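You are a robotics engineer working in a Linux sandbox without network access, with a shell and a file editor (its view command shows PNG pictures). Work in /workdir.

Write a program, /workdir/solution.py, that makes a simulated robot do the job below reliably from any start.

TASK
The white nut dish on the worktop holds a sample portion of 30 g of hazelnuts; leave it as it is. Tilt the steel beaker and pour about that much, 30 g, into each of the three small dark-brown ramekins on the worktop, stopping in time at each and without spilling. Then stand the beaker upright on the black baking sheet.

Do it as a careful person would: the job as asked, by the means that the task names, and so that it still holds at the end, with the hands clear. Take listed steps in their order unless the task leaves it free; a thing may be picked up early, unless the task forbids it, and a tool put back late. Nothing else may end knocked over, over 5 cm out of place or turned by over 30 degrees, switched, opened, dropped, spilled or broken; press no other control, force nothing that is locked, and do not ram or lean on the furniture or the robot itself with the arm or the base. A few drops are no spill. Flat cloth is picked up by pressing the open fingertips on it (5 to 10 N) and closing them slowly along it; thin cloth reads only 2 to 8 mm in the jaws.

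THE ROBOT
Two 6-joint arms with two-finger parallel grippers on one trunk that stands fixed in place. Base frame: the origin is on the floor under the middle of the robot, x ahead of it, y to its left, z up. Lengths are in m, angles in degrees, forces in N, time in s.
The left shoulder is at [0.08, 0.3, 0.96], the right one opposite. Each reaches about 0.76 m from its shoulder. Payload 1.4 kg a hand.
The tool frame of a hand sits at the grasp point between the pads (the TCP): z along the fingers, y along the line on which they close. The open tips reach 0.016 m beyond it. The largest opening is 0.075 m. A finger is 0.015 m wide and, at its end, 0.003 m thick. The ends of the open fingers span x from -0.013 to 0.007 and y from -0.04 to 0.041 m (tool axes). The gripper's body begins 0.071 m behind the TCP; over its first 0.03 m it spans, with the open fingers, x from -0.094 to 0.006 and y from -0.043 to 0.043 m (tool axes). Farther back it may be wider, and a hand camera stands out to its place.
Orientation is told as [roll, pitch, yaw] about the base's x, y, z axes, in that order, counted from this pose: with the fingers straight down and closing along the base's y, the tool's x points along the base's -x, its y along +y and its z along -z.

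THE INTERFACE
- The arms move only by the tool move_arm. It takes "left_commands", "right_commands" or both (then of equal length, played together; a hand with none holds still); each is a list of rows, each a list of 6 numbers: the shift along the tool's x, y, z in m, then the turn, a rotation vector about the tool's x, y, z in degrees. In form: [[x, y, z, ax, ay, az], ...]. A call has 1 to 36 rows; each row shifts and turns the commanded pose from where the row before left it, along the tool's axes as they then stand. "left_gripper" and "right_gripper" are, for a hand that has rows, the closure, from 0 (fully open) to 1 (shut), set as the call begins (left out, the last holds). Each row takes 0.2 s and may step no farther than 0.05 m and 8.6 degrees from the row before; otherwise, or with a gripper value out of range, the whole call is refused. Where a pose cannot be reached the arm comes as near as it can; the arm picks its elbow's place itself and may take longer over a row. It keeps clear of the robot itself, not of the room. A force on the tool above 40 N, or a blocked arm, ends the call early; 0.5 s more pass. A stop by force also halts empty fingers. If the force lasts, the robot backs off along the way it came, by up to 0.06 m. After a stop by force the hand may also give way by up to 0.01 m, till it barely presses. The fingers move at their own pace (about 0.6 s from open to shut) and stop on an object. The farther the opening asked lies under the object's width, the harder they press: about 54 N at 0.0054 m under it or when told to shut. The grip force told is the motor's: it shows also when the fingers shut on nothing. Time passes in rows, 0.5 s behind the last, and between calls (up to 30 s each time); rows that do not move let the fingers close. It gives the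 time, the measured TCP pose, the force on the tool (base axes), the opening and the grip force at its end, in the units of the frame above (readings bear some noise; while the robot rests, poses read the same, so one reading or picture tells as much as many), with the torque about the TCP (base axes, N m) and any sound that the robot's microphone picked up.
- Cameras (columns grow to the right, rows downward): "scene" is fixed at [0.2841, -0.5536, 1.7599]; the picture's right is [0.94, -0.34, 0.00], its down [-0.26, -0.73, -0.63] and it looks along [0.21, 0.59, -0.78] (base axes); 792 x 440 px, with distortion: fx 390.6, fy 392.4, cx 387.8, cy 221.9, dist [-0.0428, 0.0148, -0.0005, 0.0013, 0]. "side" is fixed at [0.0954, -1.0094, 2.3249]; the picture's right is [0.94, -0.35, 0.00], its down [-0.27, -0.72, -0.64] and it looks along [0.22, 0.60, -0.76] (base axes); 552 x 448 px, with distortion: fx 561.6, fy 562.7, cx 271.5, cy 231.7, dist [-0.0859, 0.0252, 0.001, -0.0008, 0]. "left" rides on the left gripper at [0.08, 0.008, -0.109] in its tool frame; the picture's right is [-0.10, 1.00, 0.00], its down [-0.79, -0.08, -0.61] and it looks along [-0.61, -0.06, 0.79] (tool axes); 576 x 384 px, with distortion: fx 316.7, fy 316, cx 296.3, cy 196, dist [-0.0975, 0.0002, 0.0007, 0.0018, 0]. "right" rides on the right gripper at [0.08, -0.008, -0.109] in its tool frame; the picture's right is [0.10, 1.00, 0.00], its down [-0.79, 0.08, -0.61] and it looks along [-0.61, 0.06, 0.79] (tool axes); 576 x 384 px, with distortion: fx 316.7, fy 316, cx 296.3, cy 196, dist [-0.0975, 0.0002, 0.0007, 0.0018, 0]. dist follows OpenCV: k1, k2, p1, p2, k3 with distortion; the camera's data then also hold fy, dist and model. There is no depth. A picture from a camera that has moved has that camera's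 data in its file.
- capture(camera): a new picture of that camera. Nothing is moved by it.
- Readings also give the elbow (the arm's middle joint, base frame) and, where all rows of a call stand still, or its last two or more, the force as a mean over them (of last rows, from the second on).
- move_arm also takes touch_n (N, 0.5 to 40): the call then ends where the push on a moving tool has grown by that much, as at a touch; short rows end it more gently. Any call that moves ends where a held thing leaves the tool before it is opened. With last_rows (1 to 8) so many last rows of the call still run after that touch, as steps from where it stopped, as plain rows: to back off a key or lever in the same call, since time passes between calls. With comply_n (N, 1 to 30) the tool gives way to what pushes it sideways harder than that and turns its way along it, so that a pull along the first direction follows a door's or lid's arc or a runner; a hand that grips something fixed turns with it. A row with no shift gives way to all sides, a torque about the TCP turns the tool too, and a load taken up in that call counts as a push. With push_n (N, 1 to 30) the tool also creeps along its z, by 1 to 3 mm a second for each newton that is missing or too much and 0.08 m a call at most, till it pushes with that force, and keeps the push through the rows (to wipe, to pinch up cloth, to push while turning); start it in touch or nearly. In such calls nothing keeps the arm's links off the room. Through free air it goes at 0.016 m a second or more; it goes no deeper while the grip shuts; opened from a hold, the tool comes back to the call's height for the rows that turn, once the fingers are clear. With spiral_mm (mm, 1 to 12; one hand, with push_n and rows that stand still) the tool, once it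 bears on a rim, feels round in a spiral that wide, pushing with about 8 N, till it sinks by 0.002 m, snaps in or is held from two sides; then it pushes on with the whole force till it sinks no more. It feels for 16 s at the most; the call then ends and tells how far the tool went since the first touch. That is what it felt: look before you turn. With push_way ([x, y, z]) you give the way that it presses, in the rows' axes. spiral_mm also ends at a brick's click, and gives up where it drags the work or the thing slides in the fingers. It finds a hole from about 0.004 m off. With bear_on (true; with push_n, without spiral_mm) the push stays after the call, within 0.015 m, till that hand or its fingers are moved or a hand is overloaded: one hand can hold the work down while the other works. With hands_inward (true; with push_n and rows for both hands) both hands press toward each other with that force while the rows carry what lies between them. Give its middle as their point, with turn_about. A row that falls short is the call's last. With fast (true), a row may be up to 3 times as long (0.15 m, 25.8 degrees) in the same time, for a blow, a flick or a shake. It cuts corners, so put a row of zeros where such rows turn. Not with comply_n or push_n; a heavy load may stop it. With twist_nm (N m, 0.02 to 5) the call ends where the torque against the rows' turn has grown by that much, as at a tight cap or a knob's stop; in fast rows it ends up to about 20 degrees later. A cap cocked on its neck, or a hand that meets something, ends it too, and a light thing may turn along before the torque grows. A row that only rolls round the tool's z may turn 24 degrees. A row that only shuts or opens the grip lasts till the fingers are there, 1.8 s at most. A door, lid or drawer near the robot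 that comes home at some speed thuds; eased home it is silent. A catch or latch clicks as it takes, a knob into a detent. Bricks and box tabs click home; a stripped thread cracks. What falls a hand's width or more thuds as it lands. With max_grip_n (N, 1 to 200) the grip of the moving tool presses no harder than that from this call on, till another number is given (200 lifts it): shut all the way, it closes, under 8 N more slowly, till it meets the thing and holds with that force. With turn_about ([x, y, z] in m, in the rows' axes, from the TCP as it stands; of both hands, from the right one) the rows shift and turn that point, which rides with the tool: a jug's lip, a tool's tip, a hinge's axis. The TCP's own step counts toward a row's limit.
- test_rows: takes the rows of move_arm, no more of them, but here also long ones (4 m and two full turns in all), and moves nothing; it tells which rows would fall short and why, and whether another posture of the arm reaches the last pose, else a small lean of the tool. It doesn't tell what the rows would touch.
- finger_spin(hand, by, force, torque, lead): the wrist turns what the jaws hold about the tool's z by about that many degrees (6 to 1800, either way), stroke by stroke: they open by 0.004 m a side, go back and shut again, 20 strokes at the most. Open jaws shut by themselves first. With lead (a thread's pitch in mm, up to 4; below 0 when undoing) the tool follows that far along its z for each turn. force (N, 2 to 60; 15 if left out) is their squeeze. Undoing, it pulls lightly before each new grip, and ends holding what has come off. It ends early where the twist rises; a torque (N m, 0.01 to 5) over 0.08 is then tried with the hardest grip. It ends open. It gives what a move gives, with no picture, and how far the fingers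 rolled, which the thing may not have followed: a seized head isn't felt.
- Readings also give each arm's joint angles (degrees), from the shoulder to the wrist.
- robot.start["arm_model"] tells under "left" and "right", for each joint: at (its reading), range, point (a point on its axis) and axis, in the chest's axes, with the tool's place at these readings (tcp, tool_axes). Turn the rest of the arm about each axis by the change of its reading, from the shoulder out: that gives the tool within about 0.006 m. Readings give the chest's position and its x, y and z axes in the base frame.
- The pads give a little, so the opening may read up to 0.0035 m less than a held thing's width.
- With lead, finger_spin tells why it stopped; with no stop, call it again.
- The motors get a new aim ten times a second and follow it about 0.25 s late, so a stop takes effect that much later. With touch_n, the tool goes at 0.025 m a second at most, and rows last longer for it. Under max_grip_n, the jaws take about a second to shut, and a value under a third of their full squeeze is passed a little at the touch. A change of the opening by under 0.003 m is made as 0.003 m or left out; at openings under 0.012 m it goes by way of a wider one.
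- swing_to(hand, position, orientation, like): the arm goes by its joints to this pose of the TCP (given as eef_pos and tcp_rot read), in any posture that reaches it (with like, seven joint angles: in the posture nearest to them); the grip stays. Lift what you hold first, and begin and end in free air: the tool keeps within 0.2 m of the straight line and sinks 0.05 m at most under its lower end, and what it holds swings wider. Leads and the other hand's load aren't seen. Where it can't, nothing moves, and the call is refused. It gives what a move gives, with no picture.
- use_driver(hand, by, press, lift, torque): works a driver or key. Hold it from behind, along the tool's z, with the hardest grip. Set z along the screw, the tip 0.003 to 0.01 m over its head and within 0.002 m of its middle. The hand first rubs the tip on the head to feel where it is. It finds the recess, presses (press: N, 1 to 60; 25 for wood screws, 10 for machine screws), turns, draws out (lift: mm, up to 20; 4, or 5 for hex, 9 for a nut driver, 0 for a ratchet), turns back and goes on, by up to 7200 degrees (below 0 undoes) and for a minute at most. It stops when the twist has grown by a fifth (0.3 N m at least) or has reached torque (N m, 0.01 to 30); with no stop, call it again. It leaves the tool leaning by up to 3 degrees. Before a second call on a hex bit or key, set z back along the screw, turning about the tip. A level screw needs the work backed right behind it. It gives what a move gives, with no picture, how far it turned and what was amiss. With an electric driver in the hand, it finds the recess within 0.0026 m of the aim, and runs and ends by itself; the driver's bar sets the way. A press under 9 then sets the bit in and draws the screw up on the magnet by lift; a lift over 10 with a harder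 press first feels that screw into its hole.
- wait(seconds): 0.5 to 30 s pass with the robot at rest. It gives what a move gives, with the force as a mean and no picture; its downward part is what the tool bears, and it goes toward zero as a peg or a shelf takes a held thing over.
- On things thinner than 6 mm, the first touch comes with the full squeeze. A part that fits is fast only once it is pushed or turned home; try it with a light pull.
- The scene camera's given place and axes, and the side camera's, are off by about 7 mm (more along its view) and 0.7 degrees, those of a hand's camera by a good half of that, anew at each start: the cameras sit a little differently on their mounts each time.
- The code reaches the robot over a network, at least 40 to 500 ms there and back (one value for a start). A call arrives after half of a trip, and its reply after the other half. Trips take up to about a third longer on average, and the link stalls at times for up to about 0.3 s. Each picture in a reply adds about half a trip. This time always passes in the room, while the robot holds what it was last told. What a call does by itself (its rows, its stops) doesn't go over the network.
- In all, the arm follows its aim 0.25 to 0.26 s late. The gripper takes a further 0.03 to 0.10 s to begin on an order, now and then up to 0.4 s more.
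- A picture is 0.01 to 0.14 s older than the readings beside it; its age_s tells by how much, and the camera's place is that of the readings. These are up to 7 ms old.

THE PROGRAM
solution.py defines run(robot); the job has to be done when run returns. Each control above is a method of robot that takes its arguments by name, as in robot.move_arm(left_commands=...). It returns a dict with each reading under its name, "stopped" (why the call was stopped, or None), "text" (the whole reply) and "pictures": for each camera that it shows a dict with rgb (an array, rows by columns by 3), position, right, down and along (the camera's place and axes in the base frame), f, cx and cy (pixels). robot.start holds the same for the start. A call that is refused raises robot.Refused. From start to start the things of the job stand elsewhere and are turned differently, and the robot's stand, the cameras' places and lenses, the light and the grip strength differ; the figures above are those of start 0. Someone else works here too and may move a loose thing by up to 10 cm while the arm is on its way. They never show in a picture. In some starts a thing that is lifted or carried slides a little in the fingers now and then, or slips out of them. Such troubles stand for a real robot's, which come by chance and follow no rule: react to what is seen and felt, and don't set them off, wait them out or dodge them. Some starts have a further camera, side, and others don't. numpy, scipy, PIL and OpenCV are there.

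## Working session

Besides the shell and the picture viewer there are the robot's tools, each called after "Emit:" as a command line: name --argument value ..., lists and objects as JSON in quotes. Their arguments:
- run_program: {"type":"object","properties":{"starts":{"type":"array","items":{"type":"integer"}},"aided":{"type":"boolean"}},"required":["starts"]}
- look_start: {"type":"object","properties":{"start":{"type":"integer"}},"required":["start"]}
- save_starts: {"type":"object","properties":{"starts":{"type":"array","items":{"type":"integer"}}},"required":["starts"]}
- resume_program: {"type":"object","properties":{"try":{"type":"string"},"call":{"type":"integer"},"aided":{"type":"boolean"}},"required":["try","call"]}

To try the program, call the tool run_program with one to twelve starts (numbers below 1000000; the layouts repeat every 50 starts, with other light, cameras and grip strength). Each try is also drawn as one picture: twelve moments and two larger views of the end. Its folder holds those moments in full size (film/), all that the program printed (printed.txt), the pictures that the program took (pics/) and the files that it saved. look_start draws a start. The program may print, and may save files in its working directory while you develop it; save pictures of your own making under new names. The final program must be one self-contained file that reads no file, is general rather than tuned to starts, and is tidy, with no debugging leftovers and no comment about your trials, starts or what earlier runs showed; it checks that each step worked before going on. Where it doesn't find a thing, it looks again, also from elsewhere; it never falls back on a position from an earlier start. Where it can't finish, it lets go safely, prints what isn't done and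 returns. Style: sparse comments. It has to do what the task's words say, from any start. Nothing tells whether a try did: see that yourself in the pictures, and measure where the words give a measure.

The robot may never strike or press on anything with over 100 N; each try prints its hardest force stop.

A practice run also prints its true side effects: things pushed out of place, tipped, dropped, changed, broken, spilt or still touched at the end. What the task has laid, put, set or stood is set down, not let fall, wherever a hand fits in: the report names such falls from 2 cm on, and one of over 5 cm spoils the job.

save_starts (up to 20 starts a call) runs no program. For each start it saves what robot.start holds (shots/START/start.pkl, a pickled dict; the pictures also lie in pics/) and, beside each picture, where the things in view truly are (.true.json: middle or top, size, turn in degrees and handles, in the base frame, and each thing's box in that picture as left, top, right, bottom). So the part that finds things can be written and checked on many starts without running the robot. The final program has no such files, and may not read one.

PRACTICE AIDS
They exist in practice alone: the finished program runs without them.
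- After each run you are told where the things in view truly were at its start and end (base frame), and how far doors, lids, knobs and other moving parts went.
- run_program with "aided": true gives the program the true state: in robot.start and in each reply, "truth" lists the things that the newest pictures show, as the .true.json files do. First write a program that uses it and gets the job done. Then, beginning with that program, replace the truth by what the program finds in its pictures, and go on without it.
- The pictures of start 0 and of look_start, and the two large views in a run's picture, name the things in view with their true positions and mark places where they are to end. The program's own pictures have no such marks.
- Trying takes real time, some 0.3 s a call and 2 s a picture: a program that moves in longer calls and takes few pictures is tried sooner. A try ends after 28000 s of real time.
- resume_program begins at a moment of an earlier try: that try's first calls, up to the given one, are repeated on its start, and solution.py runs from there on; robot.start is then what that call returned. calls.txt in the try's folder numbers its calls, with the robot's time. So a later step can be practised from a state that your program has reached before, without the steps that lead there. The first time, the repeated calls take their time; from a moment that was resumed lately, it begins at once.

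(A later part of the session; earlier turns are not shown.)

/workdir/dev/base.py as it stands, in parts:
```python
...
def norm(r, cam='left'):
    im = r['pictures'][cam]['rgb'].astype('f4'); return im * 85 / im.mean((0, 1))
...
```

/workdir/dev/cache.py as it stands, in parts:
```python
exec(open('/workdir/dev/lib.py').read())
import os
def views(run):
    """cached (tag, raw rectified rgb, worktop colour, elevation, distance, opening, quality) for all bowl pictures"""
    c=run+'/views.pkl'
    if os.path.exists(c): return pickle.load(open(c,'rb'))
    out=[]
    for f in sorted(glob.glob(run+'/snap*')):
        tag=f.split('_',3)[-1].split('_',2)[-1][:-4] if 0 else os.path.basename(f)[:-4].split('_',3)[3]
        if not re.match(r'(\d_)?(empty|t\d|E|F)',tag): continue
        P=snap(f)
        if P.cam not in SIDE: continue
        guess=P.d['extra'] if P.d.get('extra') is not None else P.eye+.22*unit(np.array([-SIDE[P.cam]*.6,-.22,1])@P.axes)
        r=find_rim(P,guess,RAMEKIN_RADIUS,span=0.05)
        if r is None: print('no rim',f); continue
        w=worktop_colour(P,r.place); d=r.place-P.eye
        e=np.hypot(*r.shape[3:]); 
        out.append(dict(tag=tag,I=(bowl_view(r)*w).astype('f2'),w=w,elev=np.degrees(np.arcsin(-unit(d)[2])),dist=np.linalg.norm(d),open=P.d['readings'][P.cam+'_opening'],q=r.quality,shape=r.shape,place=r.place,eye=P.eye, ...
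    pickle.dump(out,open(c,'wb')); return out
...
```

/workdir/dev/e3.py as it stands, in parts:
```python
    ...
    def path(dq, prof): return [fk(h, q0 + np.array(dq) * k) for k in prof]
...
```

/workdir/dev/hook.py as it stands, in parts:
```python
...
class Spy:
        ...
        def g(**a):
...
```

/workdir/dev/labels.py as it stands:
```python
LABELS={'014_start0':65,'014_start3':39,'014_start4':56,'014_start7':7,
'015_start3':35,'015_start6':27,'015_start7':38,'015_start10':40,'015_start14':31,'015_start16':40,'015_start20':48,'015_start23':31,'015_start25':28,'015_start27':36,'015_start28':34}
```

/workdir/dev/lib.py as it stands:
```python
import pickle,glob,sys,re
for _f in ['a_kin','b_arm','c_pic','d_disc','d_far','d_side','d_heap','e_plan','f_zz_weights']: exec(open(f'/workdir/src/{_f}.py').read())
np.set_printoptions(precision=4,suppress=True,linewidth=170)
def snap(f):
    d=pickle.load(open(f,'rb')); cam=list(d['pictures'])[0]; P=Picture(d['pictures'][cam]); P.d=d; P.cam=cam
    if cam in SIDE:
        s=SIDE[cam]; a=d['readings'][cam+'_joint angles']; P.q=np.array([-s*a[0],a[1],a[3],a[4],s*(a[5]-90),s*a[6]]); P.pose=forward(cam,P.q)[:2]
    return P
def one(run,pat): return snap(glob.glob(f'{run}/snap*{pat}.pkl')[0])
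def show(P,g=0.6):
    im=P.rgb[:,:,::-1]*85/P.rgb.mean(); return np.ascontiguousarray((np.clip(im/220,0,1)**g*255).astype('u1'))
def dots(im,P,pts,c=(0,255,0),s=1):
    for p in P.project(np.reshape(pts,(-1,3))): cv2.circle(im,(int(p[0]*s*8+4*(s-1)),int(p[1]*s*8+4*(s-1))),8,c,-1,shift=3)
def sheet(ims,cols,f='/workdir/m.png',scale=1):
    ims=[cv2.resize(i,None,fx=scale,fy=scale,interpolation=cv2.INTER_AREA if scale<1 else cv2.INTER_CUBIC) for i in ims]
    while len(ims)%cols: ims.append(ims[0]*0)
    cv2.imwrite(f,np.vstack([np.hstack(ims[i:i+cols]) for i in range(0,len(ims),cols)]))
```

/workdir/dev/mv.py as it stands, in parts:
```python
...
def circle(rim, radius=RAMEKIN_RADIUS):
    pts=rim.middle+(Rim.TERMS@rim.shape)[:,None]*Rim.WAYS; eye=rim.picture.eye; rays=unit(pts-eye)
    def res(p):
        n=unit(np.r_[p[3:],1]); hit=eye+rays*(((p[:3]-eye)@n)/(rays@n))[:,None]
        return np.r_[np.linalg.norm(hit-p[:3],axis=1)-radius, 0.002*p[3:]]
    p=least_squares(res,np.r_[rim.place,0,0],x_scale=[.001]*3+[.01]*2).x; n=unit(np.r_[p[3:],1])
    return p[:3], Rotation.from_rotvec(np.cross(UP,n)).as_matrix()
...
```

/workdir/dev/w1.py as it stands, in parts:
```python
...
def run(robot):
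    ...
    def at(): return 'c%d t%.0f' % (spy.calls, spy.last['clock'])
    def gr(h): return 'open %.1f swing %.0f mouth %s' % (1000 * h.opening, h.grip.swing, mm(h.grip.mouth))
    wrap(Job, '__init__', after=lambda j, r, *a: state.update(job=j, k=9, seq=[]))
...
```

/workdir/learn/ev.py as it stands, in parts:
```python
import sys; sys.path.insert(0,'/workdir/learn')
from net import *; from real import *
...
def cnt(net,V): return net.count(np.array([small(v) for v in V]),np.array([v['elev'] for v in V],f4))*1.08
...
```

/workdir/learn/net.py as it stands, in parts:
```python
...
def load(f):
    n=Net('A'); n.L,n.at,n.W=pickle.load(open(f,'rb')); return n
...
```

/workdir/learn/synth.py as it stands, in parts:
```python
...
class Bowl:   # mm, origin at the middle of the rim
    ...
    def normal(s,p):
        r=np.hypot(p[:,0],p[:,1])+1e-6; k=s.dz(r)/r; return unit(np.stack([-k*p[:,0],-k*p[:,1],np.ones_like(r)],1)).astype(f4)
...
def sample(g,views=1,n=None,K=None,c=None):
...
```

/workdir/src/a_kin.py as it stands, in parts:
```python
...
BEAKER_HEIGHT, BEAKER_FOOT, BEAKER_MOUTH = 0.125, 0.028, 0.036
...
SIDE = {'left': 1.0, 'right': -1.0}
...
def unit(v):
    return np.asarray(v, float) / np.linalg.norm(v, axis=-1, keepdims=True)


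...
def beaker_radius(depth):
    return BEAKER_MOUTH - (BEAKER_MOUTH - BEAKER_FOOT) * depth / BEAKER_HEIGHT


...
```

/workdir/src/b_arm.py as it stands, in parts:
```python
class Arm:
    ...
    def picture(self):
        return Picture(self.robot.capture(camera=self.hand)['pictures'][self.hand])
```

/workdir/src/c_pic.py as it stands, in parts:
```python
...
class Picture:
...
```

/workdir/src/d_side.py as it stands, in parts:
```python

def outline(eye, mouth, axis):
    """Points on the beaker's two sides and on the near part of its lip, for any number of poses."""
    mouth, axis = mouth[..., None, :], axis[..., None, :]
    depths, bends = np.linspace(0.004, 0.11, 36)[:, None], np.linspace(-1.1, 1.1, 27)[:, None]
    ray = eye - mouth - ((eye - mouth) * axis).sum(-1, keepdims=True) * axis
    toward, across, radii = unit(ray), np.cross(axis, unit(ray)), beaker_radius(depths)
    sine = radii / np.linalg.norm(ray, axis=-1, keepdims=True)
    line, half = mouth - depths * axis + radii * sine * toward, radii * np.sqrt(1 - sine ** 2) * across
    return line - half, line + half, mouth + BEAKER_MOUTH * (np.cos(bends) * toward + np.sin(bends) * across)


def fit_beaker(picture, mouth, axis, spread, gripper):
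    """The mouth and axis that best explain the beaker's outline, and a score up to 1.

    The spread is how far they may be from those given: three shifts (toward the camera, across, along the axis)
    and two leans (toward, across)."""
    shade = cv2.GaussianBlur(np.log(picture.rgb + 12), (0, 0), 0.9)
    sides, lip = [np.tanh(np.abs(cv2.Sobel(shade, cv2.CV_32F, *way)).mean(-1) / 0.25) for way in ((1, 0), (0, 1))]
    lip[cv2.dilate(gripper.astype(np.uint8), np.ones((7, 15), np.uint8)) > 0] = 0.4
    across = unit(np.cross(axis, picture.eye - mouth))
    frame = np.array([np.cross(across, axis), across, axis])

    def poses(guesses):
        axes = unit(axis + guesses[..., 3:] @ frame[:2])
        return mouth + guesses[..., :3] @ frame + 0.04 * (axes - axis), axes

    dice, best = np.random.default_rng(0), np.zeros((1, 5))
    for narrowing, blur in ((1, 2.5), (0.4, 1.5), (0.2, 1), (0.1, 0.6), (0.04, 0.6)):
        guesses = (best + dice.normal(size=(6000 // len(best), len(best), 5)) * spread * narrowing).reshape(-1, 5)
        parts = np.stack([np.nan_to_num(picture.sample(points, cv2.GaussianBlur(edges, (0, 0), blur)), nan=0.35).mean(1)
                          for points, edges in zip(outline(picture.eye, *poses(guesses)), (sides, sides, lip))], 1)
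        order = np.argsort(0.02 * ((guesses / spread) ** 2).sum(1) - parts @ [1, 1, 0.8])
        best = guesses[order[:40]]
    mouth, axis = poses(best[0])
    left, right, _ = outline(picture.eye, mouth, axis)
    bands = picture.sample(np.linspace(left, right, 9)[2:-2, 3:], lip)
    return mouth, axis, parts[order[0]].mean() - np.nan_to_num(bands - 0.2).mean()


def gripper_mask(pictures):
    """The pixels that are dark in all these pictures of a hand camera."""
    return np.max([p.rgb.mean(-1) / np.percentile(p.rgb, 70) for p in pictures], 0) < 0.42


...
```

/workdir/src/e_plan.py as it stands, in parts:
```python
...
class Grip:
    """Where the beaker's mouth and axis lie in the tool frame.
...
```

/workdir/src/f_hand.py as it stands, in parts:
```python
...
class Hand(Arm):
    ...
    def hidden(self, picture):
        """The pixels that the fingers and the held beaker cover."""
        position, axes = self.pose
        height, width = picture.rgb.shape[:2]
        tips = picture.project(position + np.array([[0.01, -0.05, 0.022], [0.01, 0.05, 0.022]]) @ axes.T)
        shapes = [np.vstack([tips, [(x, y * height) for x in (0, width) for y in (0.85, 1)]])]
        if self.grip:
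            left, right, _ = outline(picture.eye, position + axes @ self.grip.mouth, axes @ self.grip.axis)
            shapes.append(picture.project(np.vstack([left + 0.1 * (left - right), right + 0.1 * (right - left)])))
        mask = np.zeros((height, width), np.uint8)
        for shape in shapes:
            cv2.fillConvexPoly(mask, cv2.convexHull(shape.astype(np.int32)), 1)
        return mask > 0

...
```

View /workdir/runs/019_start1/film.png

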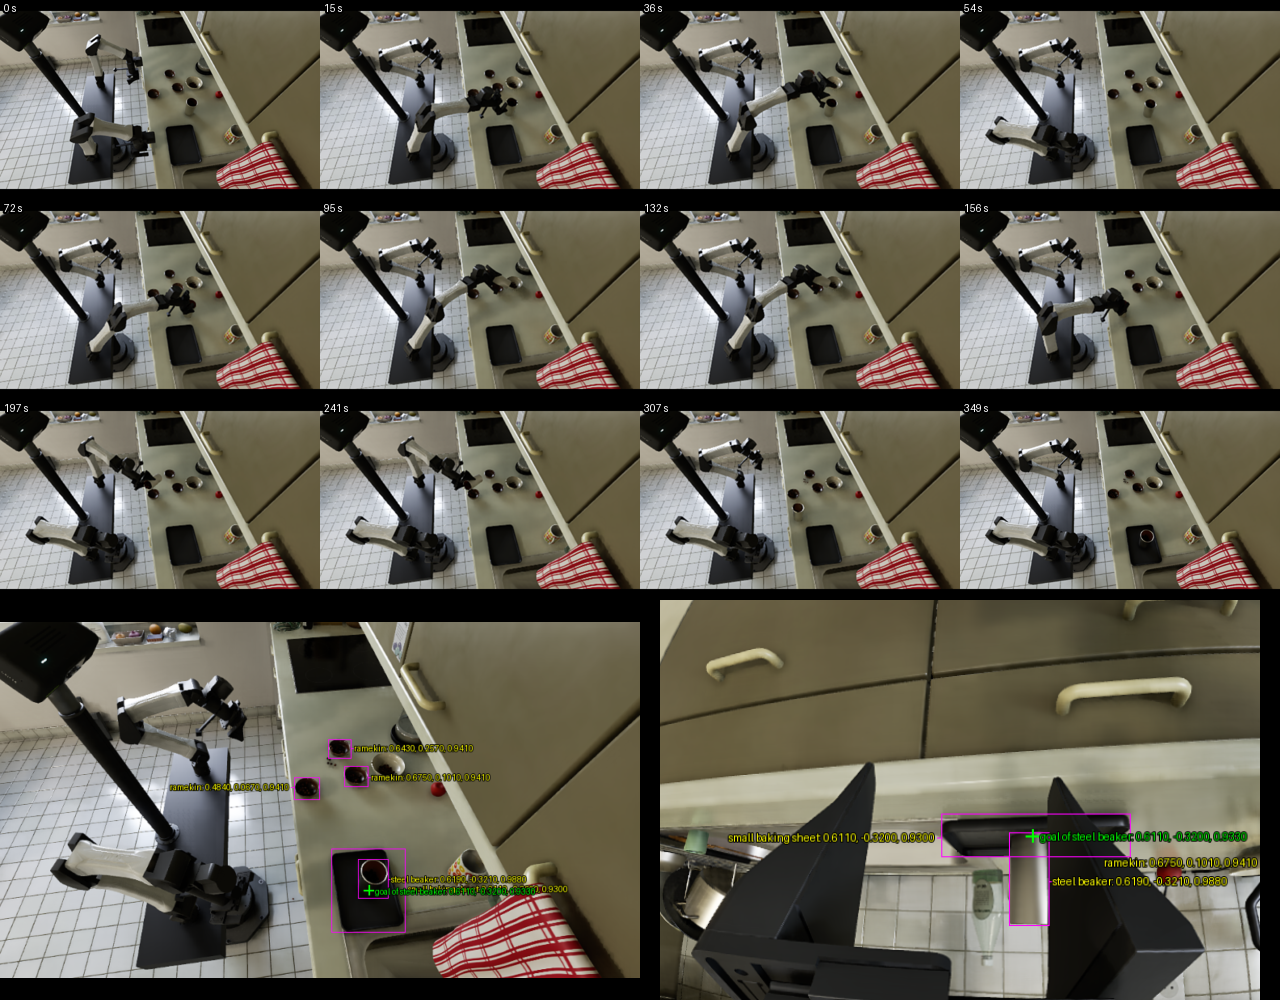

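```bash
cd /workdir; tail -n 3 learn/a.log learn/b.log; python learn/ev.py learn/a.pkl learn/b.pkl; ls runs/019_start1 | grep snap | cut -c6-40 | tr '\n' ' '
```

```text
==> learn/a.log <==
24000 648 synth 20-36: bias -1.09 sd 2.66 | <8: 0.98
27000 732 synth 20-36: bias -0.10 sd 2.71 | <8: 1.12
30000 820 synth 20-36: bias -0.22 sd 2.65 | <8: 1.03

==> learn/b.log <==
16000 882 synth 20-36: bias 0.28 sd 2.35 | <8: 0.96
18000 983 synth 20-36: bias 0.27 sd 2.41 | <8: 0.85
20000 1096 synth 20-36: bias 0.23 sd 2.29 | <8: 0.91
014_start0 65 [53.5 50.4] | [53.5]
014_start3 39 [28.2 28.1] | [28.2]
014_start4 56 [42.8 42.1] | [42.8]
014_start7 7 [7.8 7.1] | [7.8]
015_start3 35 [27.8 30. ] | [27.1 28.  29.  30.4 26.4 26.1 27.7 27.7]
015_start6 27 [24.3 27.2] | [22.5 23.8 25.5 25.4 22.8 22.  26.  26.5]
015_start7 38 [33.3 34.5] | [32.5 34.2 37.7 35.6 30.8 30.4 32.7 32.2]
015_start10 40 [30.3 31.7] | [29.5 30.3 29.8 30.1 28.1 27.2 33.2 34.4]
015_start14 31 [28.1 29.9] | [27.  27.5 27.7 27.7 27.1 27.  30.3 30.2]
015_start16 40 [35.5 35.3] | [34.2 33.6 37.9 37.5 34.2 33.5 35.9 37. ]
015_start20 48 [37.7 39.6] | [36.6 38.1 36.7 39.7 35.7 36.2 38.6 40.3]
015_start23 31 [23.8 24.4] | [23.6 23.  23.1 23.  24.4 25.4 23.7 24.1]
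015_start25 28 [22.9 23.1] | [22.1 21.4 21.9 22.2 21.6 23.  26.  25.2]
015_start27 36 [26.4 29.7] | [27.4 28.4 26.9 28.3 26.2 26.2 24.3 23.4]
015_start28 34 [29.6 31.7] | [27.7 28.5 33.2 28.6 29.  28.9 30.3 30.9]
016_6 27 [24.  24.5] | [23.7 24.2]
016_10 32 [23.8 26.3] | [24.4 23.1]
016_14 24 [20.4 22. ] | [20.  20.8]
016_16 34 [30.9 30.5] | [31.  30.9]
016_20 34 [22.5 26.2] | [22.5 22.5]
016_25 36 [28.7 30. ] | [29.6 27.7]
016_28 33 [24.5 24. ] | [24.7 24.3]
017_4 189 [147.8 152.4] | [82.] [42.3 41.9] [23.4 24.1]
017_20 102 [85.1 86.2] | [29.  31.3] [30.5 32.2] [24.1 23.2]
017_6 86 [81.2 80.6] | [30.7 30.3] [26.3 27.2] [23.6 24.4]
017_10 92 [72.6 77.3] | [32.9 31. ] [18.  18.1] [22.8 22.3]
017_14 74 [65.2 67.1] | [21.  21.2] [22.2 21.4] [22.3 22.3]
017_16 105 [94.6 97.1] | [33.8 33. ] [25.5 26. ] [34.9 36.1]
017_25 73 [61.6 62.4] | [22.7 23. ] [13.  13.2] [25.2 26.1]
017_28 86 [75.6 74.4] | [21.6 21.1] [28.7 28. ] [25.7 26.2]
017_38 106 [94.2 95.5] | [33.7 33.2] [25.2 21.9] [36.7 37.6]
017_32 73 [64.3 65.3] | [19.1 19.6] [27.  27.5] [17.7 17.6]
[0.8370000123977661, 0.8619999885559082] [0.08399999886751175, 0.0729999989271164]
empty [-0.1  0.1  0.3  0.7  1.9]
empty [-0.1 -0.   0.1  0.8  2.4]
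001_scene_far.pkl 002_side_far.pkl 003_right_beaker.pkl 004_right_standing.pkl 005_scene_far.pkl 006_side_far.pkl 007_right_beaker.pkl 008_right_standing.pkl 009_scene_far.pkl 010_side_far.pkl 011_right_beaker.pkl 012_right_standing.pkl 013_right_2_first.pkl 014_right_2_t83.pkl 015_right_2_t85.pkl 016_right_2_t87.pkl 017_right_2_t89.pkl 018_right_2_t91.pkl 019_right_2_t93.pkl 020_right_2_t95.pkl 021_right_2_t95.pkl 022_right_2_t96.pkl 023_right_2_t96.pkl 024_right_2_t97.pkl 025_right_2_t98.pkl 026_right_2_t98.pkl 027_right_2_t98.pkl 028_right_2_t98.pkl 029_right_2_t98.pkl 030_right_2_t98.pkl 031_right_0_first.pkl 032_right_put.pkl 033_right_standing.pkl 034_left_beaker.pkl 035_left_standing.pkl 036_left_0_first.pkl 037_left_0_first.pkl 038_left_0_t85.pkl 039_left_0_t87.pkl 040_left_0_t89.pkl 041_left_0_t91.pkl 042_left_0_t93.pkl 043_left_0_t93.pkl 044_left_0_t93.pkl 045_left_0_t93.pkl 046_left_0_t93.pkl 047_left_0_t93.pkl 048_left_0_t93.pkl 049_left_0_t94.pkl 050_left_0_t94.pkl 051_left_0_t95.pkl 052_left_0_t95.pkl 053_left_1_first.pkl 054_left_1_t94.pkl 055_left_1_t94.pkl 056_left_1_t95.pkl 057_left_1_t95.pkl 058_left_1_t96.pkl 059_left_1_t96.pkl 060_left_1_t96.pkl 061_left_1_t96.pkl 062_left_1_t96.pkl 063_left_1_t97.pkl 064_left_1_t97.pkl 065_left_1_t98.pkl 066_left_1_t98.pkl 067_left_put.pkl 068_left_standing.pkl 069_right_beaker.pkl 070_right_standing.pkl 071_right_sheet.pkl 072_right_put.pkl 073_right_standing.pkl 074_right_sheet.pkl 
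```

```bash
cd /workdir; cat > dev/seq.py <<'E'
exec(open('/workdir/dev/lib.py').read())
run=sys.argv[1]; ims=[]
for n in eval(sys.argv[2]):
    P=snap(glob.glob(f'/workdir/runs/{run}/snap_{n:03d}*')[0]); im=show(P)
    if P.d.get('grip') is not None and P.cam in SIDE:
        m,a=P.d['grip']; p,R=P.pose
        for pts in outline(P.eye,p+R@m,R@a): dots(im,P,pts[::3],(0,255,0))
        mo,ax,sc=fit_beaker(P,p+R@m,R@a,np.array([0.005, 0.002, 0.006, 0.09, 0.035]),np.zeros(P.rgb.shape[:2],bool))
        for pts in outline(P.eye,mo,ax): dots(im,P,pts[::3],(0,0,255))
        print(n,'open %.1f'%(1000*P.d['readings'][P.cam+'_opening']),(m*1000).round(1),a.round(2),'fit',(R.T@(mo-p)*1000).round(1),(R.T@ax).round(2),round(sc,2))
    cv2.putText(im,str(n),(5,25),0,.8,(0,255,255),2); ims.append(cv2.resize(im,(576,384)))
sheet(ims,3,scale=float(sys.argv[3]) if len(sys.argv)>3 else .75)
E
python dev/seq.py 019_start1 "[37,43,52,53,54,55,58,63,66]"
```

```text
37 open 68.1 [-42.4   1.5 -10.6] [-0.95  0.   -0.3 ] fit [-41.8   1.5 -10.1] [-0.96  0.02 -0.28] 0.98
43 open 64.0 [-45.4   2.3  -8. ] [-0.96  0.   -0.29] fit [-44.3   2.5  -8.1] [-0.96  0.02 -0.29] 0.99
52 open 62.4 [-48.1   1.2  -6.1] [-0.95 -0.   -0.31] fit [-49.9   0.5  -8.7] [-0.94 -0.01 -0.34] 0.95
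53 open 62.7 [-49.5   0.7  -7.8] [-0.95 -0.   -0.33] fit [-50.6   1.7  -8.9] [-0.94 -0.   -0.34] 0.99
54 open 62.4 [-50.    1.3  -8.8] [-0.94 -0.   -0.33] fit [-51.6   1.3  -9.1] [-0.94 -0.   -0.34] 1.01
55 open 62.4 [-51.1   1.2  -8.9] [-0.94 -0.   -0.34] fit [-51.9   1.8  -9.7] [-0.94 -0.   -0.35] 0.99
58 open 61.2 [-46.    1.1  -6. ] [-0.92 -0.   -0.39] fit [-45.5   1.1  -6.8] [-0.89 -0.   -0.45] 0.97
63 open 61.2 [-45.2   0.7  -7.4] [-0.89 -0.   -0.46] fit [-48.9   2.  -10.8] [-0.89 -0.   -0.45] 0.95
66 open 60.7 [-46.3   1.7  -8.9] [-0.89 -0.   -0.46] fit [-53.4   2.3 -16.1] [-0.87 -0.01 -0.49] 0.99
```

View /workdir/m.png

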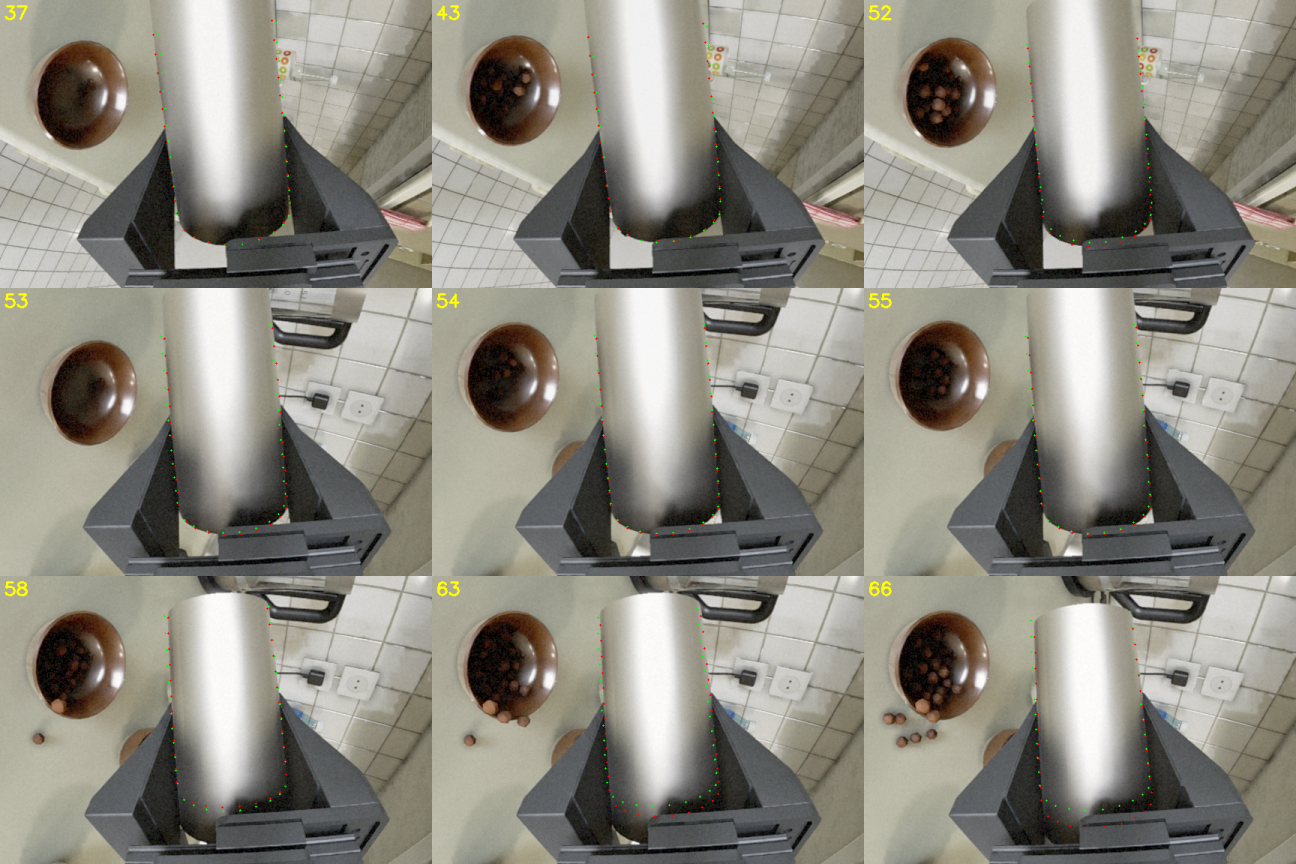

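```bash
cd /workdir; python - <<'E'
import re
s=open('src/d_side.py').read()
old=s[s.index('def outline'):s.index('def gripper_mask')]
new='''def outline(eye, mouth, axis):
    """Points on the beaker's two sides and on the near parts of its lip and foot, for any number of poses."""
    mouth, axis = mouth[..., None, :], axis[..., None, :]
    depths, bends = np.linspace(0.004, 0.11, 36)[:, None], np.linspace(-1.1, 1.1, 27)[:, None]
    ray = eye - mouth - ((eye - mouth) * axis).sum(-1, keepdims=True) * axis
    toward, across, radii = unit(ray), np.cross(axis, unit(ray)), beaker_radius(depths)
    sine = radii / np.linalg.norm(ray, axis=-1, keepdims=True)
    line, half = mouth - depths * axis + radii * sine * toward, radii * np.sqrt(1 - sine ** 2) * across
    arc = np.cos(bends) * toward + np.sin(bends) * across
    return line - half, line + half, mouth + BEAKER_MOUTH * arc, mouth - BEAKER_HEIGHT * axis + BEAKER_FOOT * arc


def fit_beaker(picture, mouth, axis, spread, gripper):
    """The mouth and axis that best explain the beaker's outline, and a score up to 1.

    The spread is how far they may be from those given: three shifts (toward the camera, across, along the axis)
    and two leans (toward, across)."""
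    shade = cv2.GaussianBlur(np.log(picture.rgb + 12), (0, 0), 0.9)
    sides = np.tanh(np.abs(cv2.Sobel(shade, cv2.CV_32F, 1, 0)).mean(-1) / 0.25)
    rise = cv2.Sobel(cv2.blur(np.log(picture.rgb.mean(-1) + 20), (5, 1)), cv2.CV_32F, 0, 1)
    ends = np.tanh(np.abs(cv2.GaussianBlur(rise, (0, 0), 1) - cv2.GaussianBlur(rise, (0, 0), 4)) / 0.2)
    ends[cv2.dilate(gripper.astype(np.uint8), np.ones((7, 15), np.uint8)) > 0] = 0.3
    across = unit(np.cross(axis, picture.eye - mouth))
    frame = np.array([np.cross(across, axis), across, axis])

    def poses(guesses):
        axes = unit(axis + guesses[..., 3:] @ frame[:2])
        return mouth + guesses[..., :3] @ frame + 0.04 * (axes - axis), axes

    dice, best = np.random.default_rng(0), np.zeros((1, 5))
    for narrowing, blur in ((1, 2.5), (0.4, 1.5), (0.2, 1), (0.1, 0.6), (0.04, 0.6)):
        guesses = (best + dice.normal(size=(6000 // len(best), len(best), 5)) * spread * narrowing).reshape(-1, 5)
        parts = np.stack([np.nan_to_num(picture.sample(points, cv2.GaussianBlur(edges, (0, 0), blur)), nan=0.3).mean(1)
                          for points, edges in zip(outline(picture.eye, *poses(guesses)), (sides, sides, ends, ends))], 1)
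        order = np.argsort(0.02 * ((guesses / spread) ** 2).sum(1) - parts @ [1, 1, 0.8, 0.6])
        best = guesses[order[:40]]
    mouth, axis = poses(best[0])
    left, right = outline(picture.eye, mouth, axis)[:2]
    bands = picture.sample(np.linspace(left, right, 9)[2:-2, 3:], ends)
    fit_beaker.parts = parts[order[0]]
    return mouth, axis, parts[order[0], :3].mean() - np.nan_to_num(bands - 0.15).mean()


'''
open('src/d_side.py','w').write(s.replace(old,new))
s=open('src/f_hand.py').read().replace('left, right, _ = outline(picture.eye, position + axes @ self.grip.mouth, axes @ self.grip.axis)','left, right = outline(picture.eye, position + axes @ self.grip.mouth, axes @ self.grip.axis)[:2]'); open('src/f_hand.py','w').write(s)
E
cat > dev/tr.py <<'E'
exec(open('/workdir/dev/lib.py').read())
import os,json,time
from multiprocessing import Pool
def startpic(run,cam):
    n=int(run.split('start')[-1])%50; return Picture(pickle.load(open(f'/workdir/shots/{n}/start.pkl','rb'))['pictures'][cam])
def track(run):
    out=[]; m=None; views={}; last=None
    for f in sorted(glob.glob(run+'/snap*')):
        P=snap(f)
        if P.cam not in SIDE: continue
        o=P.d['readings'][P.cam+'_opening']
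        if o>.073 or o<.05:
            m=None; views.setdefault(P.cam,[startpic(run,P.cam)]).append(P); continue
        if m is None: g=Grip(0); m,a=g.mouth,g.axis; mask=gripper_mask(views.get(P.cam,[startpic(run,P.cam)])[:3]); last=o; first=True
        p,R=P.pose; slid=max(min(last,.0645)-o,0)*125/16; m=m+slid*a; last=o
        sp=np.array([0.005, 0.002, 0.007, 0.09, 0.035])*(1.5 if first or slid>.004 else 1); first=False
        mo,ax,sc=fit_beaker(P,p+R@m,R@a,sp,mask); m2,a2=R.T@(mo-p),unit(R.T@ax*[1,0,1]); out.append((f,o,m2,a2,sc,fit_beaker.parts,mo,ax)); m,a=.3*m+.7*m2,unit(.4*a+.6*a2)
    return out
if __name__=='__main__':
    runs=[r for p in sys.argv[1:] for r in sorted(glob.glob('/workdir/runs/'+p))]
    with Pool(2) as p: res=dict(zip(runs,p.map(track,runs,1)))
    pickle.dump(res,open('/workdir/dev/tr.pkl','wb'))
E
time python dev/tr.py '019_*' '016_start3' 016_start7 016_start23 016_start27 017_start32 017_start20 017_start4 017_start16
cat > dev/trp.py <<'E'
exec(open('/workdir/dev/lib.py').read())
res=pickle.load(open('/workdir/dev/tr.pkl','rb')); W,H=420,200; ims=[]
for r,o in res.items():
    im=np.full((H,W,3),255,'u1'); 
    for k in range(0,80,10): cv2.line(im,(0,H-int((k+5)*2.2)),(W,H-int((k+5)*2.2)),(220,220,220)); cv2.putText(im,str(k),(0,H-int((k+5)*2.2)),0,.3,(0,0,0))
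    for i,(f,op,m,a,sc,parts,_,_) in enumerate(o):
        dep=m@a; off=np.cross(a,m)[1]
        for v,c in ((dep*1000,(255,0,0)),((.0685-op)*7812+7,(0,0,255)),(np.degrees(np.arcsin(-a[2])),(0,160,0)),(off*1000+10,(200,0,200)),(sc*70,(0,0,0))): cv2.circle(im,(20+i*6,H-int((v+5)*2.2)),2,c,-1)
    cv2.putText(im,r[-12:],(250,12),0,.5,(0,0,0)); ims.append(im)
sheet(ims,3)
E
python dev/trp.py
```

```text
real	2m48.327s
user	4m40.122s
sys	0m47.023s
```

View /workdir/m.png

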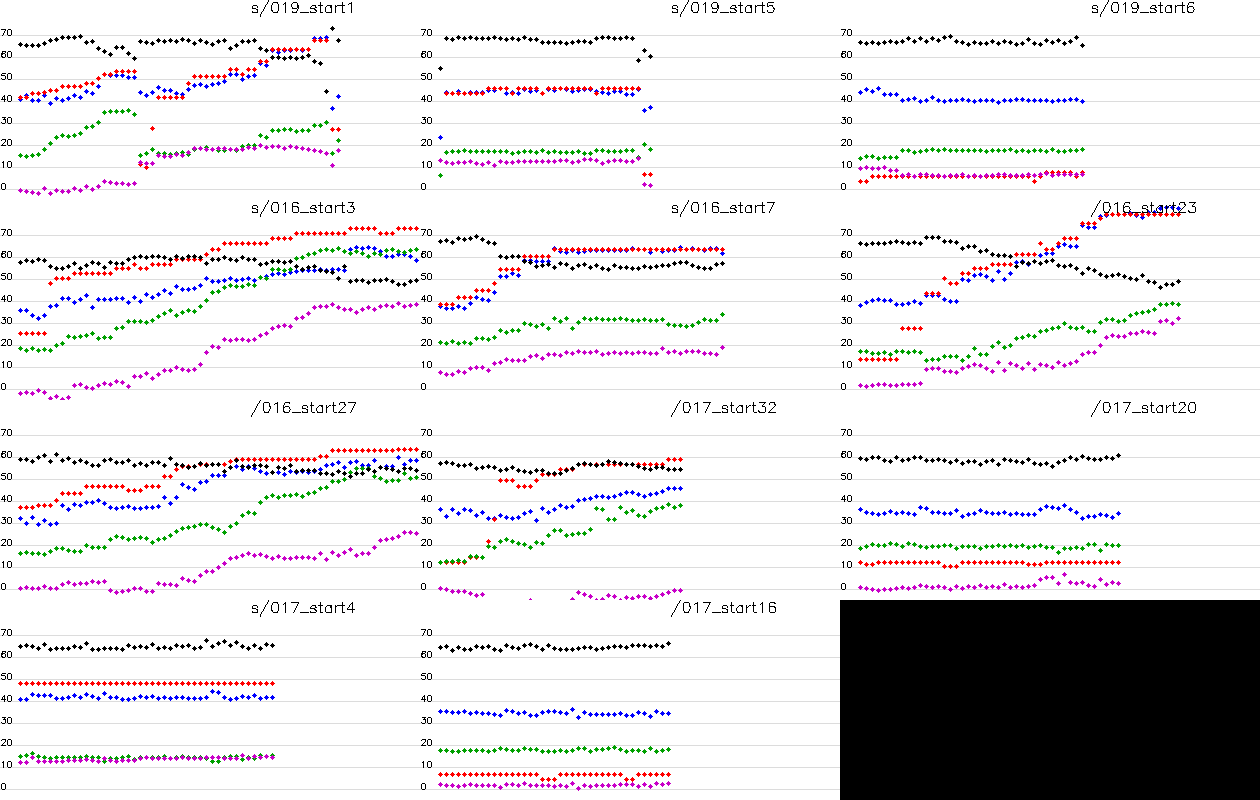

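```bash
cd /workdir; sed -i "s/(empty|t\\\\d|E|F)/(empty|first|t\\\\d|E|F)/" dev/cache.py; grep -n "re.match" dev/cache.py; python dev/cache.py 019; cat > learn/dose.py <<'E'
import sys; sys.path.insert(0,'/workdir/learn')
from ev import *
nets=[load('/workdir/learn/b.pkl'),load('/workdir/learn/a.pkl')]
for pat in sys.argv[1:]:
    D=[]
    for k,V in R.items():
        if not k.startswith(pat) or not V or k=='017_start4': continue
        c=np.mean([cnt(n,V) for n in nets],0)/.85; s=''
        for i,v in enumerate(V):
            if '_t' in v['tag']: D.append(c[i]-c[i-1]); s+=' %s:%.0f'%(v['tag'][3:].replace('.0',''),c[i])
            elif s and s[-1]!='|': s+='|'
        if len(sys.argv)==2: print(k[4:],s)
    D=np.array(D); print(pat,len(D),np.histogram(D,[-9,1.5,4,6,8,10,12,15,20,50])[0])
E
python learn/dose.py 016 017 019;  python learn/dose.py 017
```

```text
10:        if not re.match(r'(\d_)?(empty|first|t\d|E|F)',tag): continue
016 348 [156  90  49  26  20   5   1   1   0]
017 223 [66 67 35 31 11  9  3  1  0]
019 106 [58 20 11  7  4  2  4  0  0]
start10  86:2 88:11 88:11 89:12 90:15 91:19 91:19 92:28 92:32 93:40| 92:5 92:6 93:9 93:16 93:16 94:19 94:21| 93:7 93:13 93:17 94:19 94:26|
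start14  86:2 86:6 86:6 87:7 88:8 89:9 90:12 91:16 91:24 91:25| 90:4 91:4 92:5 93:13 93:16 94:21 94:27| 93:1 94:7 95:8 96:14 96:21 96:27|
start16  86:2 88:7 88:13 88:13 89:16 89:17 90:20 90:21 91:23 92:23 93:33 94:40| 93:10 93:14 93:19 93:18 94:21 95:20 96:24 97:32| 96:10 97:23 97:26 98:41|
start20  86:4 88:10 88:9 89:11 90:11 91:17 91:17 92:23 92:36| 91:6 91:9 92:10 93:17 93:23 94:29 94:37 94:40 94:37| 93:5 93:5 94:9 94:11 94:10 95:12 96:16 96:17 96:19 97:22 98:28|
start25  86:1 88:1 90:4 90:13 90:17 91:22 92:24 92:27| 91:6 91:7 91:11 91:12 92:16| 91:3 92:10 92:14 92:14 93:13 94:20 94:22 94:21 95:22 96:31|
start28  86:0 88:0 90:3 92:12 92:17 92:18 93:20 93:24 93:26| 92:0 93:2 94:10 94:10 95:12 96:15 96:23 96:34| 95:3 96:4 97:13 97:15 98:18 98:23 98:31|
start32  86:0 88:3 90:5 90:7 91:19 91:20 92:20 93:23| 92:5 92:5 93:7 93:8 94:9 95:13 95:15 96:15 97:14 97:15 98:14 99:22 100:27 100:29 101:31| 100:11 100:15 100:21|
start38  86:4 88:6 90:11 90:23 90:28 91:28 92:29 93:35 93:38| 92:6 92:9 93:13 93:18 93:18 94:29| 93:3 93:10 94:10 95:15 95:15 96:18 97:25 97:33 98:42|
start6  86:0 88:0 90:0 92:2 94:5 95:11 95:12 96:23 96:30 96:29 97:28 98:35| 97:4 97:7 98:14 98:19 98:24 98:23 99:24 99:23 100:31| 99:7 100:8 101:9 102:12 102:17 102:18 102:30|
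017 223 [66 67 35 31 11  9  3  1  0]
```

```bash
cd /workdir; ls dev; grep -n "def shake\|def dose\|def jog" -A14 runs/016_start3/solution.py 2>/dev/null | head -60; ls runs/016_start3 | grep -v snap; sed -n 1,200p dev/g4.py | head -70
```

```text
arm0.py
base.py
cache.py
cam.py
crude.py
ctl0.py
dump.py
e1.py
e10.py
e2.py
e3.py
e4.py
e5.py
e6.py
e7.py
e7base.py
e8.py
e9.py
f1.py
far.pkl
g1.py
g2.py
g3.py
g4.py
g5.py
geo.py
h1.py
h2.py
h3.py
hook.py
kin.py
labels.py
lay.py
lib.py
lib0.py
mk.sh
mont.py
mv.py
mv1.py
mv2.py
mv3.py
ov.py
ov0.png
ov1.png
ov2.png
ov3.png
ov4.png
ov5.png
ov6.png
p1.py
p2.py
s1.py
s2.py
s3.py
s4.py
scatter.py
seq.py
t1.py
t2.py
t3.py
t4.py
t5.py
t6.py
t7.py
t8.py
tr.pkl
tr.py
trp.py
w1.py
z.png
z.py
532:    def dose(self, rim, stance, tilt, shape):
533-        """Tips the beaker up to this tilt and back, lets the last nuts drop and returns to the viewpoint."""
534-        peak = pouring_posture(self.hand, self.grip, rim, *stance, tilt)
535-        stroke = [peak + [0, 0, 0, 0, 0, SIDE[self.hand] * back] for back in shape]
536-        self.follow(self.way(stroke[0]) + stroke + self.steps(stroke[-1], self.viewpoint(rim)), fast=True)
537-
538-
539-import time, pickle
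540-np.set_printoptions(precision=4, suppress=True, linewidth=170)
541-class Spy:
542-    """dev wrapper: logs calls and saves pictures"""
543-    def __init__(s, robot):
544-        s._r = robot; s.start = robot.start; s.Refused = robot.Refused; s.n = 0; s.last = robot.start; s.tag = ''; s.truth = robot.start.get('truth'); s.t0 = time.time(); s.calls = 0; s.extra = None
545-    def __getattr__(s, k):
546-        f = getattr(s._r, k)
calls.txt
film
film.png
pics
printed.txt
solution.py
views.pkl
POLICY = {4: 'R', 20: 'R', 6: 'X1', 10: 'X1', 14: 'X1', 16: 'X3', 24: 'X3', 25: 'X3', 28: 'S', 38: 'S', 29: 'XB', 32: 'XB'}
YAWS = {4: (36, .63), 20: (-23, .62), 6: (-12, .61), 10: (78, .55), 14: (0, .62), 16: (18, .54), 24: (-73, .67), 25: (-77, .49), 28: (-40, .58), 38: (0, .63), 29: (23, .56), 32: (-63, .61)}
def shake(A, rim, stance, tilt, pol):
    slant, pitch = stance
    along = unit(forward(A.hand, pouring_posture(A.hand, A.grip, rim, *stance, tilt))[1] @ A.grip.axis * [1, 1, 0]); side = np.cross(UP, along)
    def at(back=0, dx=0, dy=0, p=pitch, s=slant): return pouring_posture(A.hand, A.grip, rim + dx * along + dy * side + back * 0.0004 * UP, s, p, tilt - back)
    if pol == 'X1': x0 = -.012; stroke = [at(0, x0 + .022), at(0, x0)]
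    if pol == 'XB': x0 = -.020; stroke = [at(0, x0 + .035), at(0, x0)]
    if pol == 'X3': x0 = -.008; stroke = [at(0, x0 + .016), at(0, x0)] * 3
    if pol == 'S': x0 = 0; stroke = [at(0, 0, .013), at(0, 0, -.013)] * 3 + [at()]
    if pol == 'R':
        x0 = 0; stroke = []
        for p in (16, 24, 32, 38, 38, 32, 24, 16, 8):
            s = min(np.arange(-20, 50, .5), key=lambda s: -unit(forward(A.hand, at(p=p, s=s))[1] @ A.grip.axis * [1, 1, 0]) @ along)
            q = at(p=p, s=s)
            if joint_room(q) > -1: stroke.append(q)
    rows = A.way(at(14, x0)) + [at(7, x0), at(2, x0), at(0, x0)] + stroke + [at(8, x0), at(14, x0), at(14, x0), at(14, x0), at(20, x0)]
    A.follow(rows + A.steps(rows[-1], A.viewpoint(rim)), fast=True)
def run(robot):
    robot = Spy(robot); L, A = Hand(robot, 'left'), Hand(robot, 'right')
    L.go(PARKED); A.go(PARKED); robot.tag = 'park'; robot.capture(camera='scene')
    b0 = things(robot, 'steel beaker')[0]; b = np.array(b0['centre']); rams = [np.array(t['centre']) for t in things(robot, 'ramekin')]
    S = things(robot, 'small baking sheet')[0]; sheet = Sheet(S['centre'], S['yaw'])
    pol = POLICY[min(YAWS, key=lambda s: abs(YAWS[s][0] - b0['yaw']) + 300 * abs(YAWS[s][1] - np.hypot(b[0] - .06, b[1] + .3)))]
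    A.go(READY); robot.tag = 'look'; mouth = A.see_beaker(b); hd, room = approach('right', mouth, POURING_GRIP, rams, sheet)
    robot.tag = 'pre'; A.pick(mouth, hd, POURING_GRIP); print(pol, 'shut', A.shut, A.opening)
    tilt = 87; first = True; rams = sorted(rams, key=lambda c: -np.hypot(c[0] - .06, c[1] + .3))
    for n, c in enumerate(rams):
        rim = at_height(c, .961 + A.rise); robot.extra = None
        robot.tag = '%d_find' % n; A.go(A.viewpoint(rim)); rim = A.see_ramekin(rim).place; robot.extra = rim
        robot.tag = '%d_empty' % n; A.go(A.viewpoint(rim)); r = A.see_ramekin(rim); rim = r.place; A.picture(); E = bowl_view(r)
        tilt -= 1; stance, room = pouring_stance('right', A.grip, rim, (tilt - 20, tilt + 14)); log = []; was = 0
        while tilt < 116:
            shake(A, rim, stance, tilt, pol); robot.tag = '%d_t%.1f' % (n, tilt); r = A.see_ramekin(rim); rim = r.place; est = crude(bowl_view(r), E); log.append('%g:%.0f' % (tilt, est))
            if est > 28: break
            tilt += 2 if est < 2.5 and first else 1 if est - was < 2.5 else 0
            was = max(was, est)
        first = False; print(*log, 'open', A.opening)
        robot.tag = '%d_F' % n; A.picture(); A.picture()
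    hd, room = approach('right', sheet.middle, POURING_GRIP, rams, Sheet([0, 0], 0))
    A.put(sheet.middle, hd); A.park()
    scatter_all(robot, rams)
```

```bash
cd /workdir; cat > dev/moved.py <<'E'
exec(open('/workdir/dev/lib.py').read())
import json,os
for run in [r for p in sys.argv[1:] for r in sorted(glob.glob('/workdir/runs/'+p))]:
    n=int(run.split('start')[-1]); fs=sorted(glob.glob(run+'/snap*')); T0=[]
    for f in glob.glob(f'/workdir/shots/{n%50}/pics/*.true.json'):
        j=json.load(open(f)); T0+= j if isinstance(j,list) else j.get('things',[])
    seen=set(); held=False
    for f in fs:
        d=pickle.load(open(f,'rb'))
        if 'grab' in f: break
        held|=any(d['readings'][h+'_opening']<.073 for h in SIDE)
        for t in d.get('truth') or []:
            c=[np.array(u['centre']) for u in T0 if u['name']==t['name'] and 'centre' in u]
            if not c or 'centre' not in t or (held and 'beaker' in t['name']): continue
            m=min(np.linalg.norm(x-t['centre']) for x in c)
            if m>.012 and t['name'] not in seen: seen.add(t['name']); print(run[-12:],os.path.basename(f),t['name'],round(m,3))
E
python dev/moved.py '0*' 2>&1 | tail -30; ls runs | sed 's/.*start//' | sort -n | uniq | tr '\n' ' '
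```

```text
Traceback (most recent call last):
  File "/workdir/dev/moved.py", line 11, in <module>
    held|=any(d['readings'][h+'_opening']<.073 for h in SIDE)
          ~~~^^^^^^^^^^^^^^^^^^^^^^^^^^^^^^^^^^^^^^^^^^^^^^^^
  File "/workdir/dev/moved.py", line 11, in <genexpr>
    held|=any(d['readings'][h+'_opening']<.073 for h in SIDE)
              ~^^^^^^^^^^^^
KeyError: 'readings'
0 1 3 4 5 6 7 10 14 16 17 20 23 24 25 27 28 29 32 38 
```

```bash
cd /workdir; python dev/moved.py '01[4-9]*' 2>&1 | tail -30; python - <<'E'
import pickle,glob,json
d=pickle.load(open(sorted(glob.glob('/workdir/runs/019_start1/snap*'))[0],'rb')); print([ (t['name'],list(t)) for t in d['truth']][:4]); print(d.keys())
j=json.load(open(glob.glob('/workdir/shots/1/pics/*scene*.true.json')[0])); print(type(j), list(j)[:5] if isinstance(j,dict) else [t['name'] for t in j])
E
```

```text
/016_start10 snap_020_right_1_t96.5.pkl ramekin 0.012
/016_start20 snap_014_right_0_t99.5.pkl ramekin 0.013
/016_start23 snap_043_right_2_t109.0.pkl ramekin 0.016
/016_start27 snap_010_right_0_t98.0.pkl ramekin 0.014
s/016_start3 snap_039_right_1_t109.5.pkl ramekin 0.014
/017_start32 snap_009_right_0_t90.0.pkl ramekin 0.013
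s/019_start1 snap_009_scene_far.pkl steel beaker 0.016
[('steel beaker', ['name', 'centre', 'size', 'yaw', 'tilt', 'foot_top_z']), ('ramekin', ['name', 'centre', 'size', 'yaw', 'tilt', 'foot_top_z']), ('ramekin', ['name', 'centre', 'size', 'yaw', 'tilt', 'foot_top_z']), ('ramekin', ['name', 'centre', 'size', 'yaw', 'tilt', 'foot_top_z'])]
dict_keys(['stopped', 'text', 'taken', 'truth', 'pictures', 'readings', 'extra', 'call', 'grip'])
<class 'dict'> ['time_s', 'things']
```

```bash
cd /workdir; cat > dev/moved2.py <<'E'
exec(open('/workdir/dev/lib.py').read())
import json,os
for run in [r for p in sys.argv[1:] for r in sorted(glob.glob('/workdir/runs/'+p))]:
    cur=[]; out=[]
    for f in sorted(glob.glob(run+'/snap*')):
        if 'grab' in f: break
        d=pickle.load(open(f,'rb'))
        for t in d.get('truth') or []:
            if t['name'] not in('ramekin','small baking sheet'): continue
            c=np.array(t['centre']); k=[i for i,x in enumerate(cur) if np.linalg.norm(x-c)<.05]
            if not k: cur.append(c); continue
            m=c-cur[k[0]]
            if np.linalg.norm(m)>.0015: out.append('%s%s'%(os.path.basename(f)[5:-4].replace('right_','').replace('left_','L'),(m*1000).round().astype(int).tolist())); cur[k[0]]=c
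    if out or len(cur)>4: print(run[-12:],len(cur),*out[:7])
E
python dev/moved2.py '01[5-9]*'
```

```text
/015_start28 4 011_t90[3, 6, 0]
/016_start10 4 007_0_t93.0[0, 2, 0] 008_0_t95.0[0, 2, 0] 011_0_t98.0[2, 4, 0] 013_0_t98.5[2, 3, 0] 020_1_t96.5[10, 7, 0] 025_1_t99.5[5, -3, 0]
/016_start20 4 010_0_t98.0[3, 1, 0] 011_0_t99.0[2, -2, 0] 013_0_t99.5[3, -2, 0] 014_0_t99.5[4, -2, 0] 016_0_t100.5[2, -1, 0] 017_0_t100.5[2, -1, 0]
/016_start23 4 010_0_t98.0[2, -2, 0] 023_1_t100.0[2, 0, 0] 031_1_t105.0[2, 0, 0] 038_2_t104.0[2, -1, 0] 039_2_t105.0[2, -2, 0] 040_2_t106.0[1, -2, 0] 041_2_t107.0[2, -1, 0]
/016_start27 4 008_0_t95.0[2, 7, 0] 009_0_t97.0[2, 4, 0] 010_0_t98.0[0, 2, 0] 011_0_t99.0[1, 2, 0] 012_0_t100.0[4, 1, 0] 013_0_t101.0[4, -1, 0] 014_0_t102.0[2, 1, 0]
s/016_start3 4 036_1_t106.5[3, -3, 0] 037_1_t107.5[1, -2, 0] 038_1_t108.5[2, -4, 0] 039_1_t109.5[2, -3, 0] 041_1_t111.0[5, -6, 0] 042_1_t112.0[2, -3, 0] 043_1_t113.0[4, -1, 0]
/017_start32 4 008_0_t88.0[-6, 3, 0] 009_0_t90.0[-6, 1, 0] 022_1_t93.0[2, -1, 0] 027_1_t96.0[2, -1, 0] 028_1_t97.0[-15, -1, 0]
```

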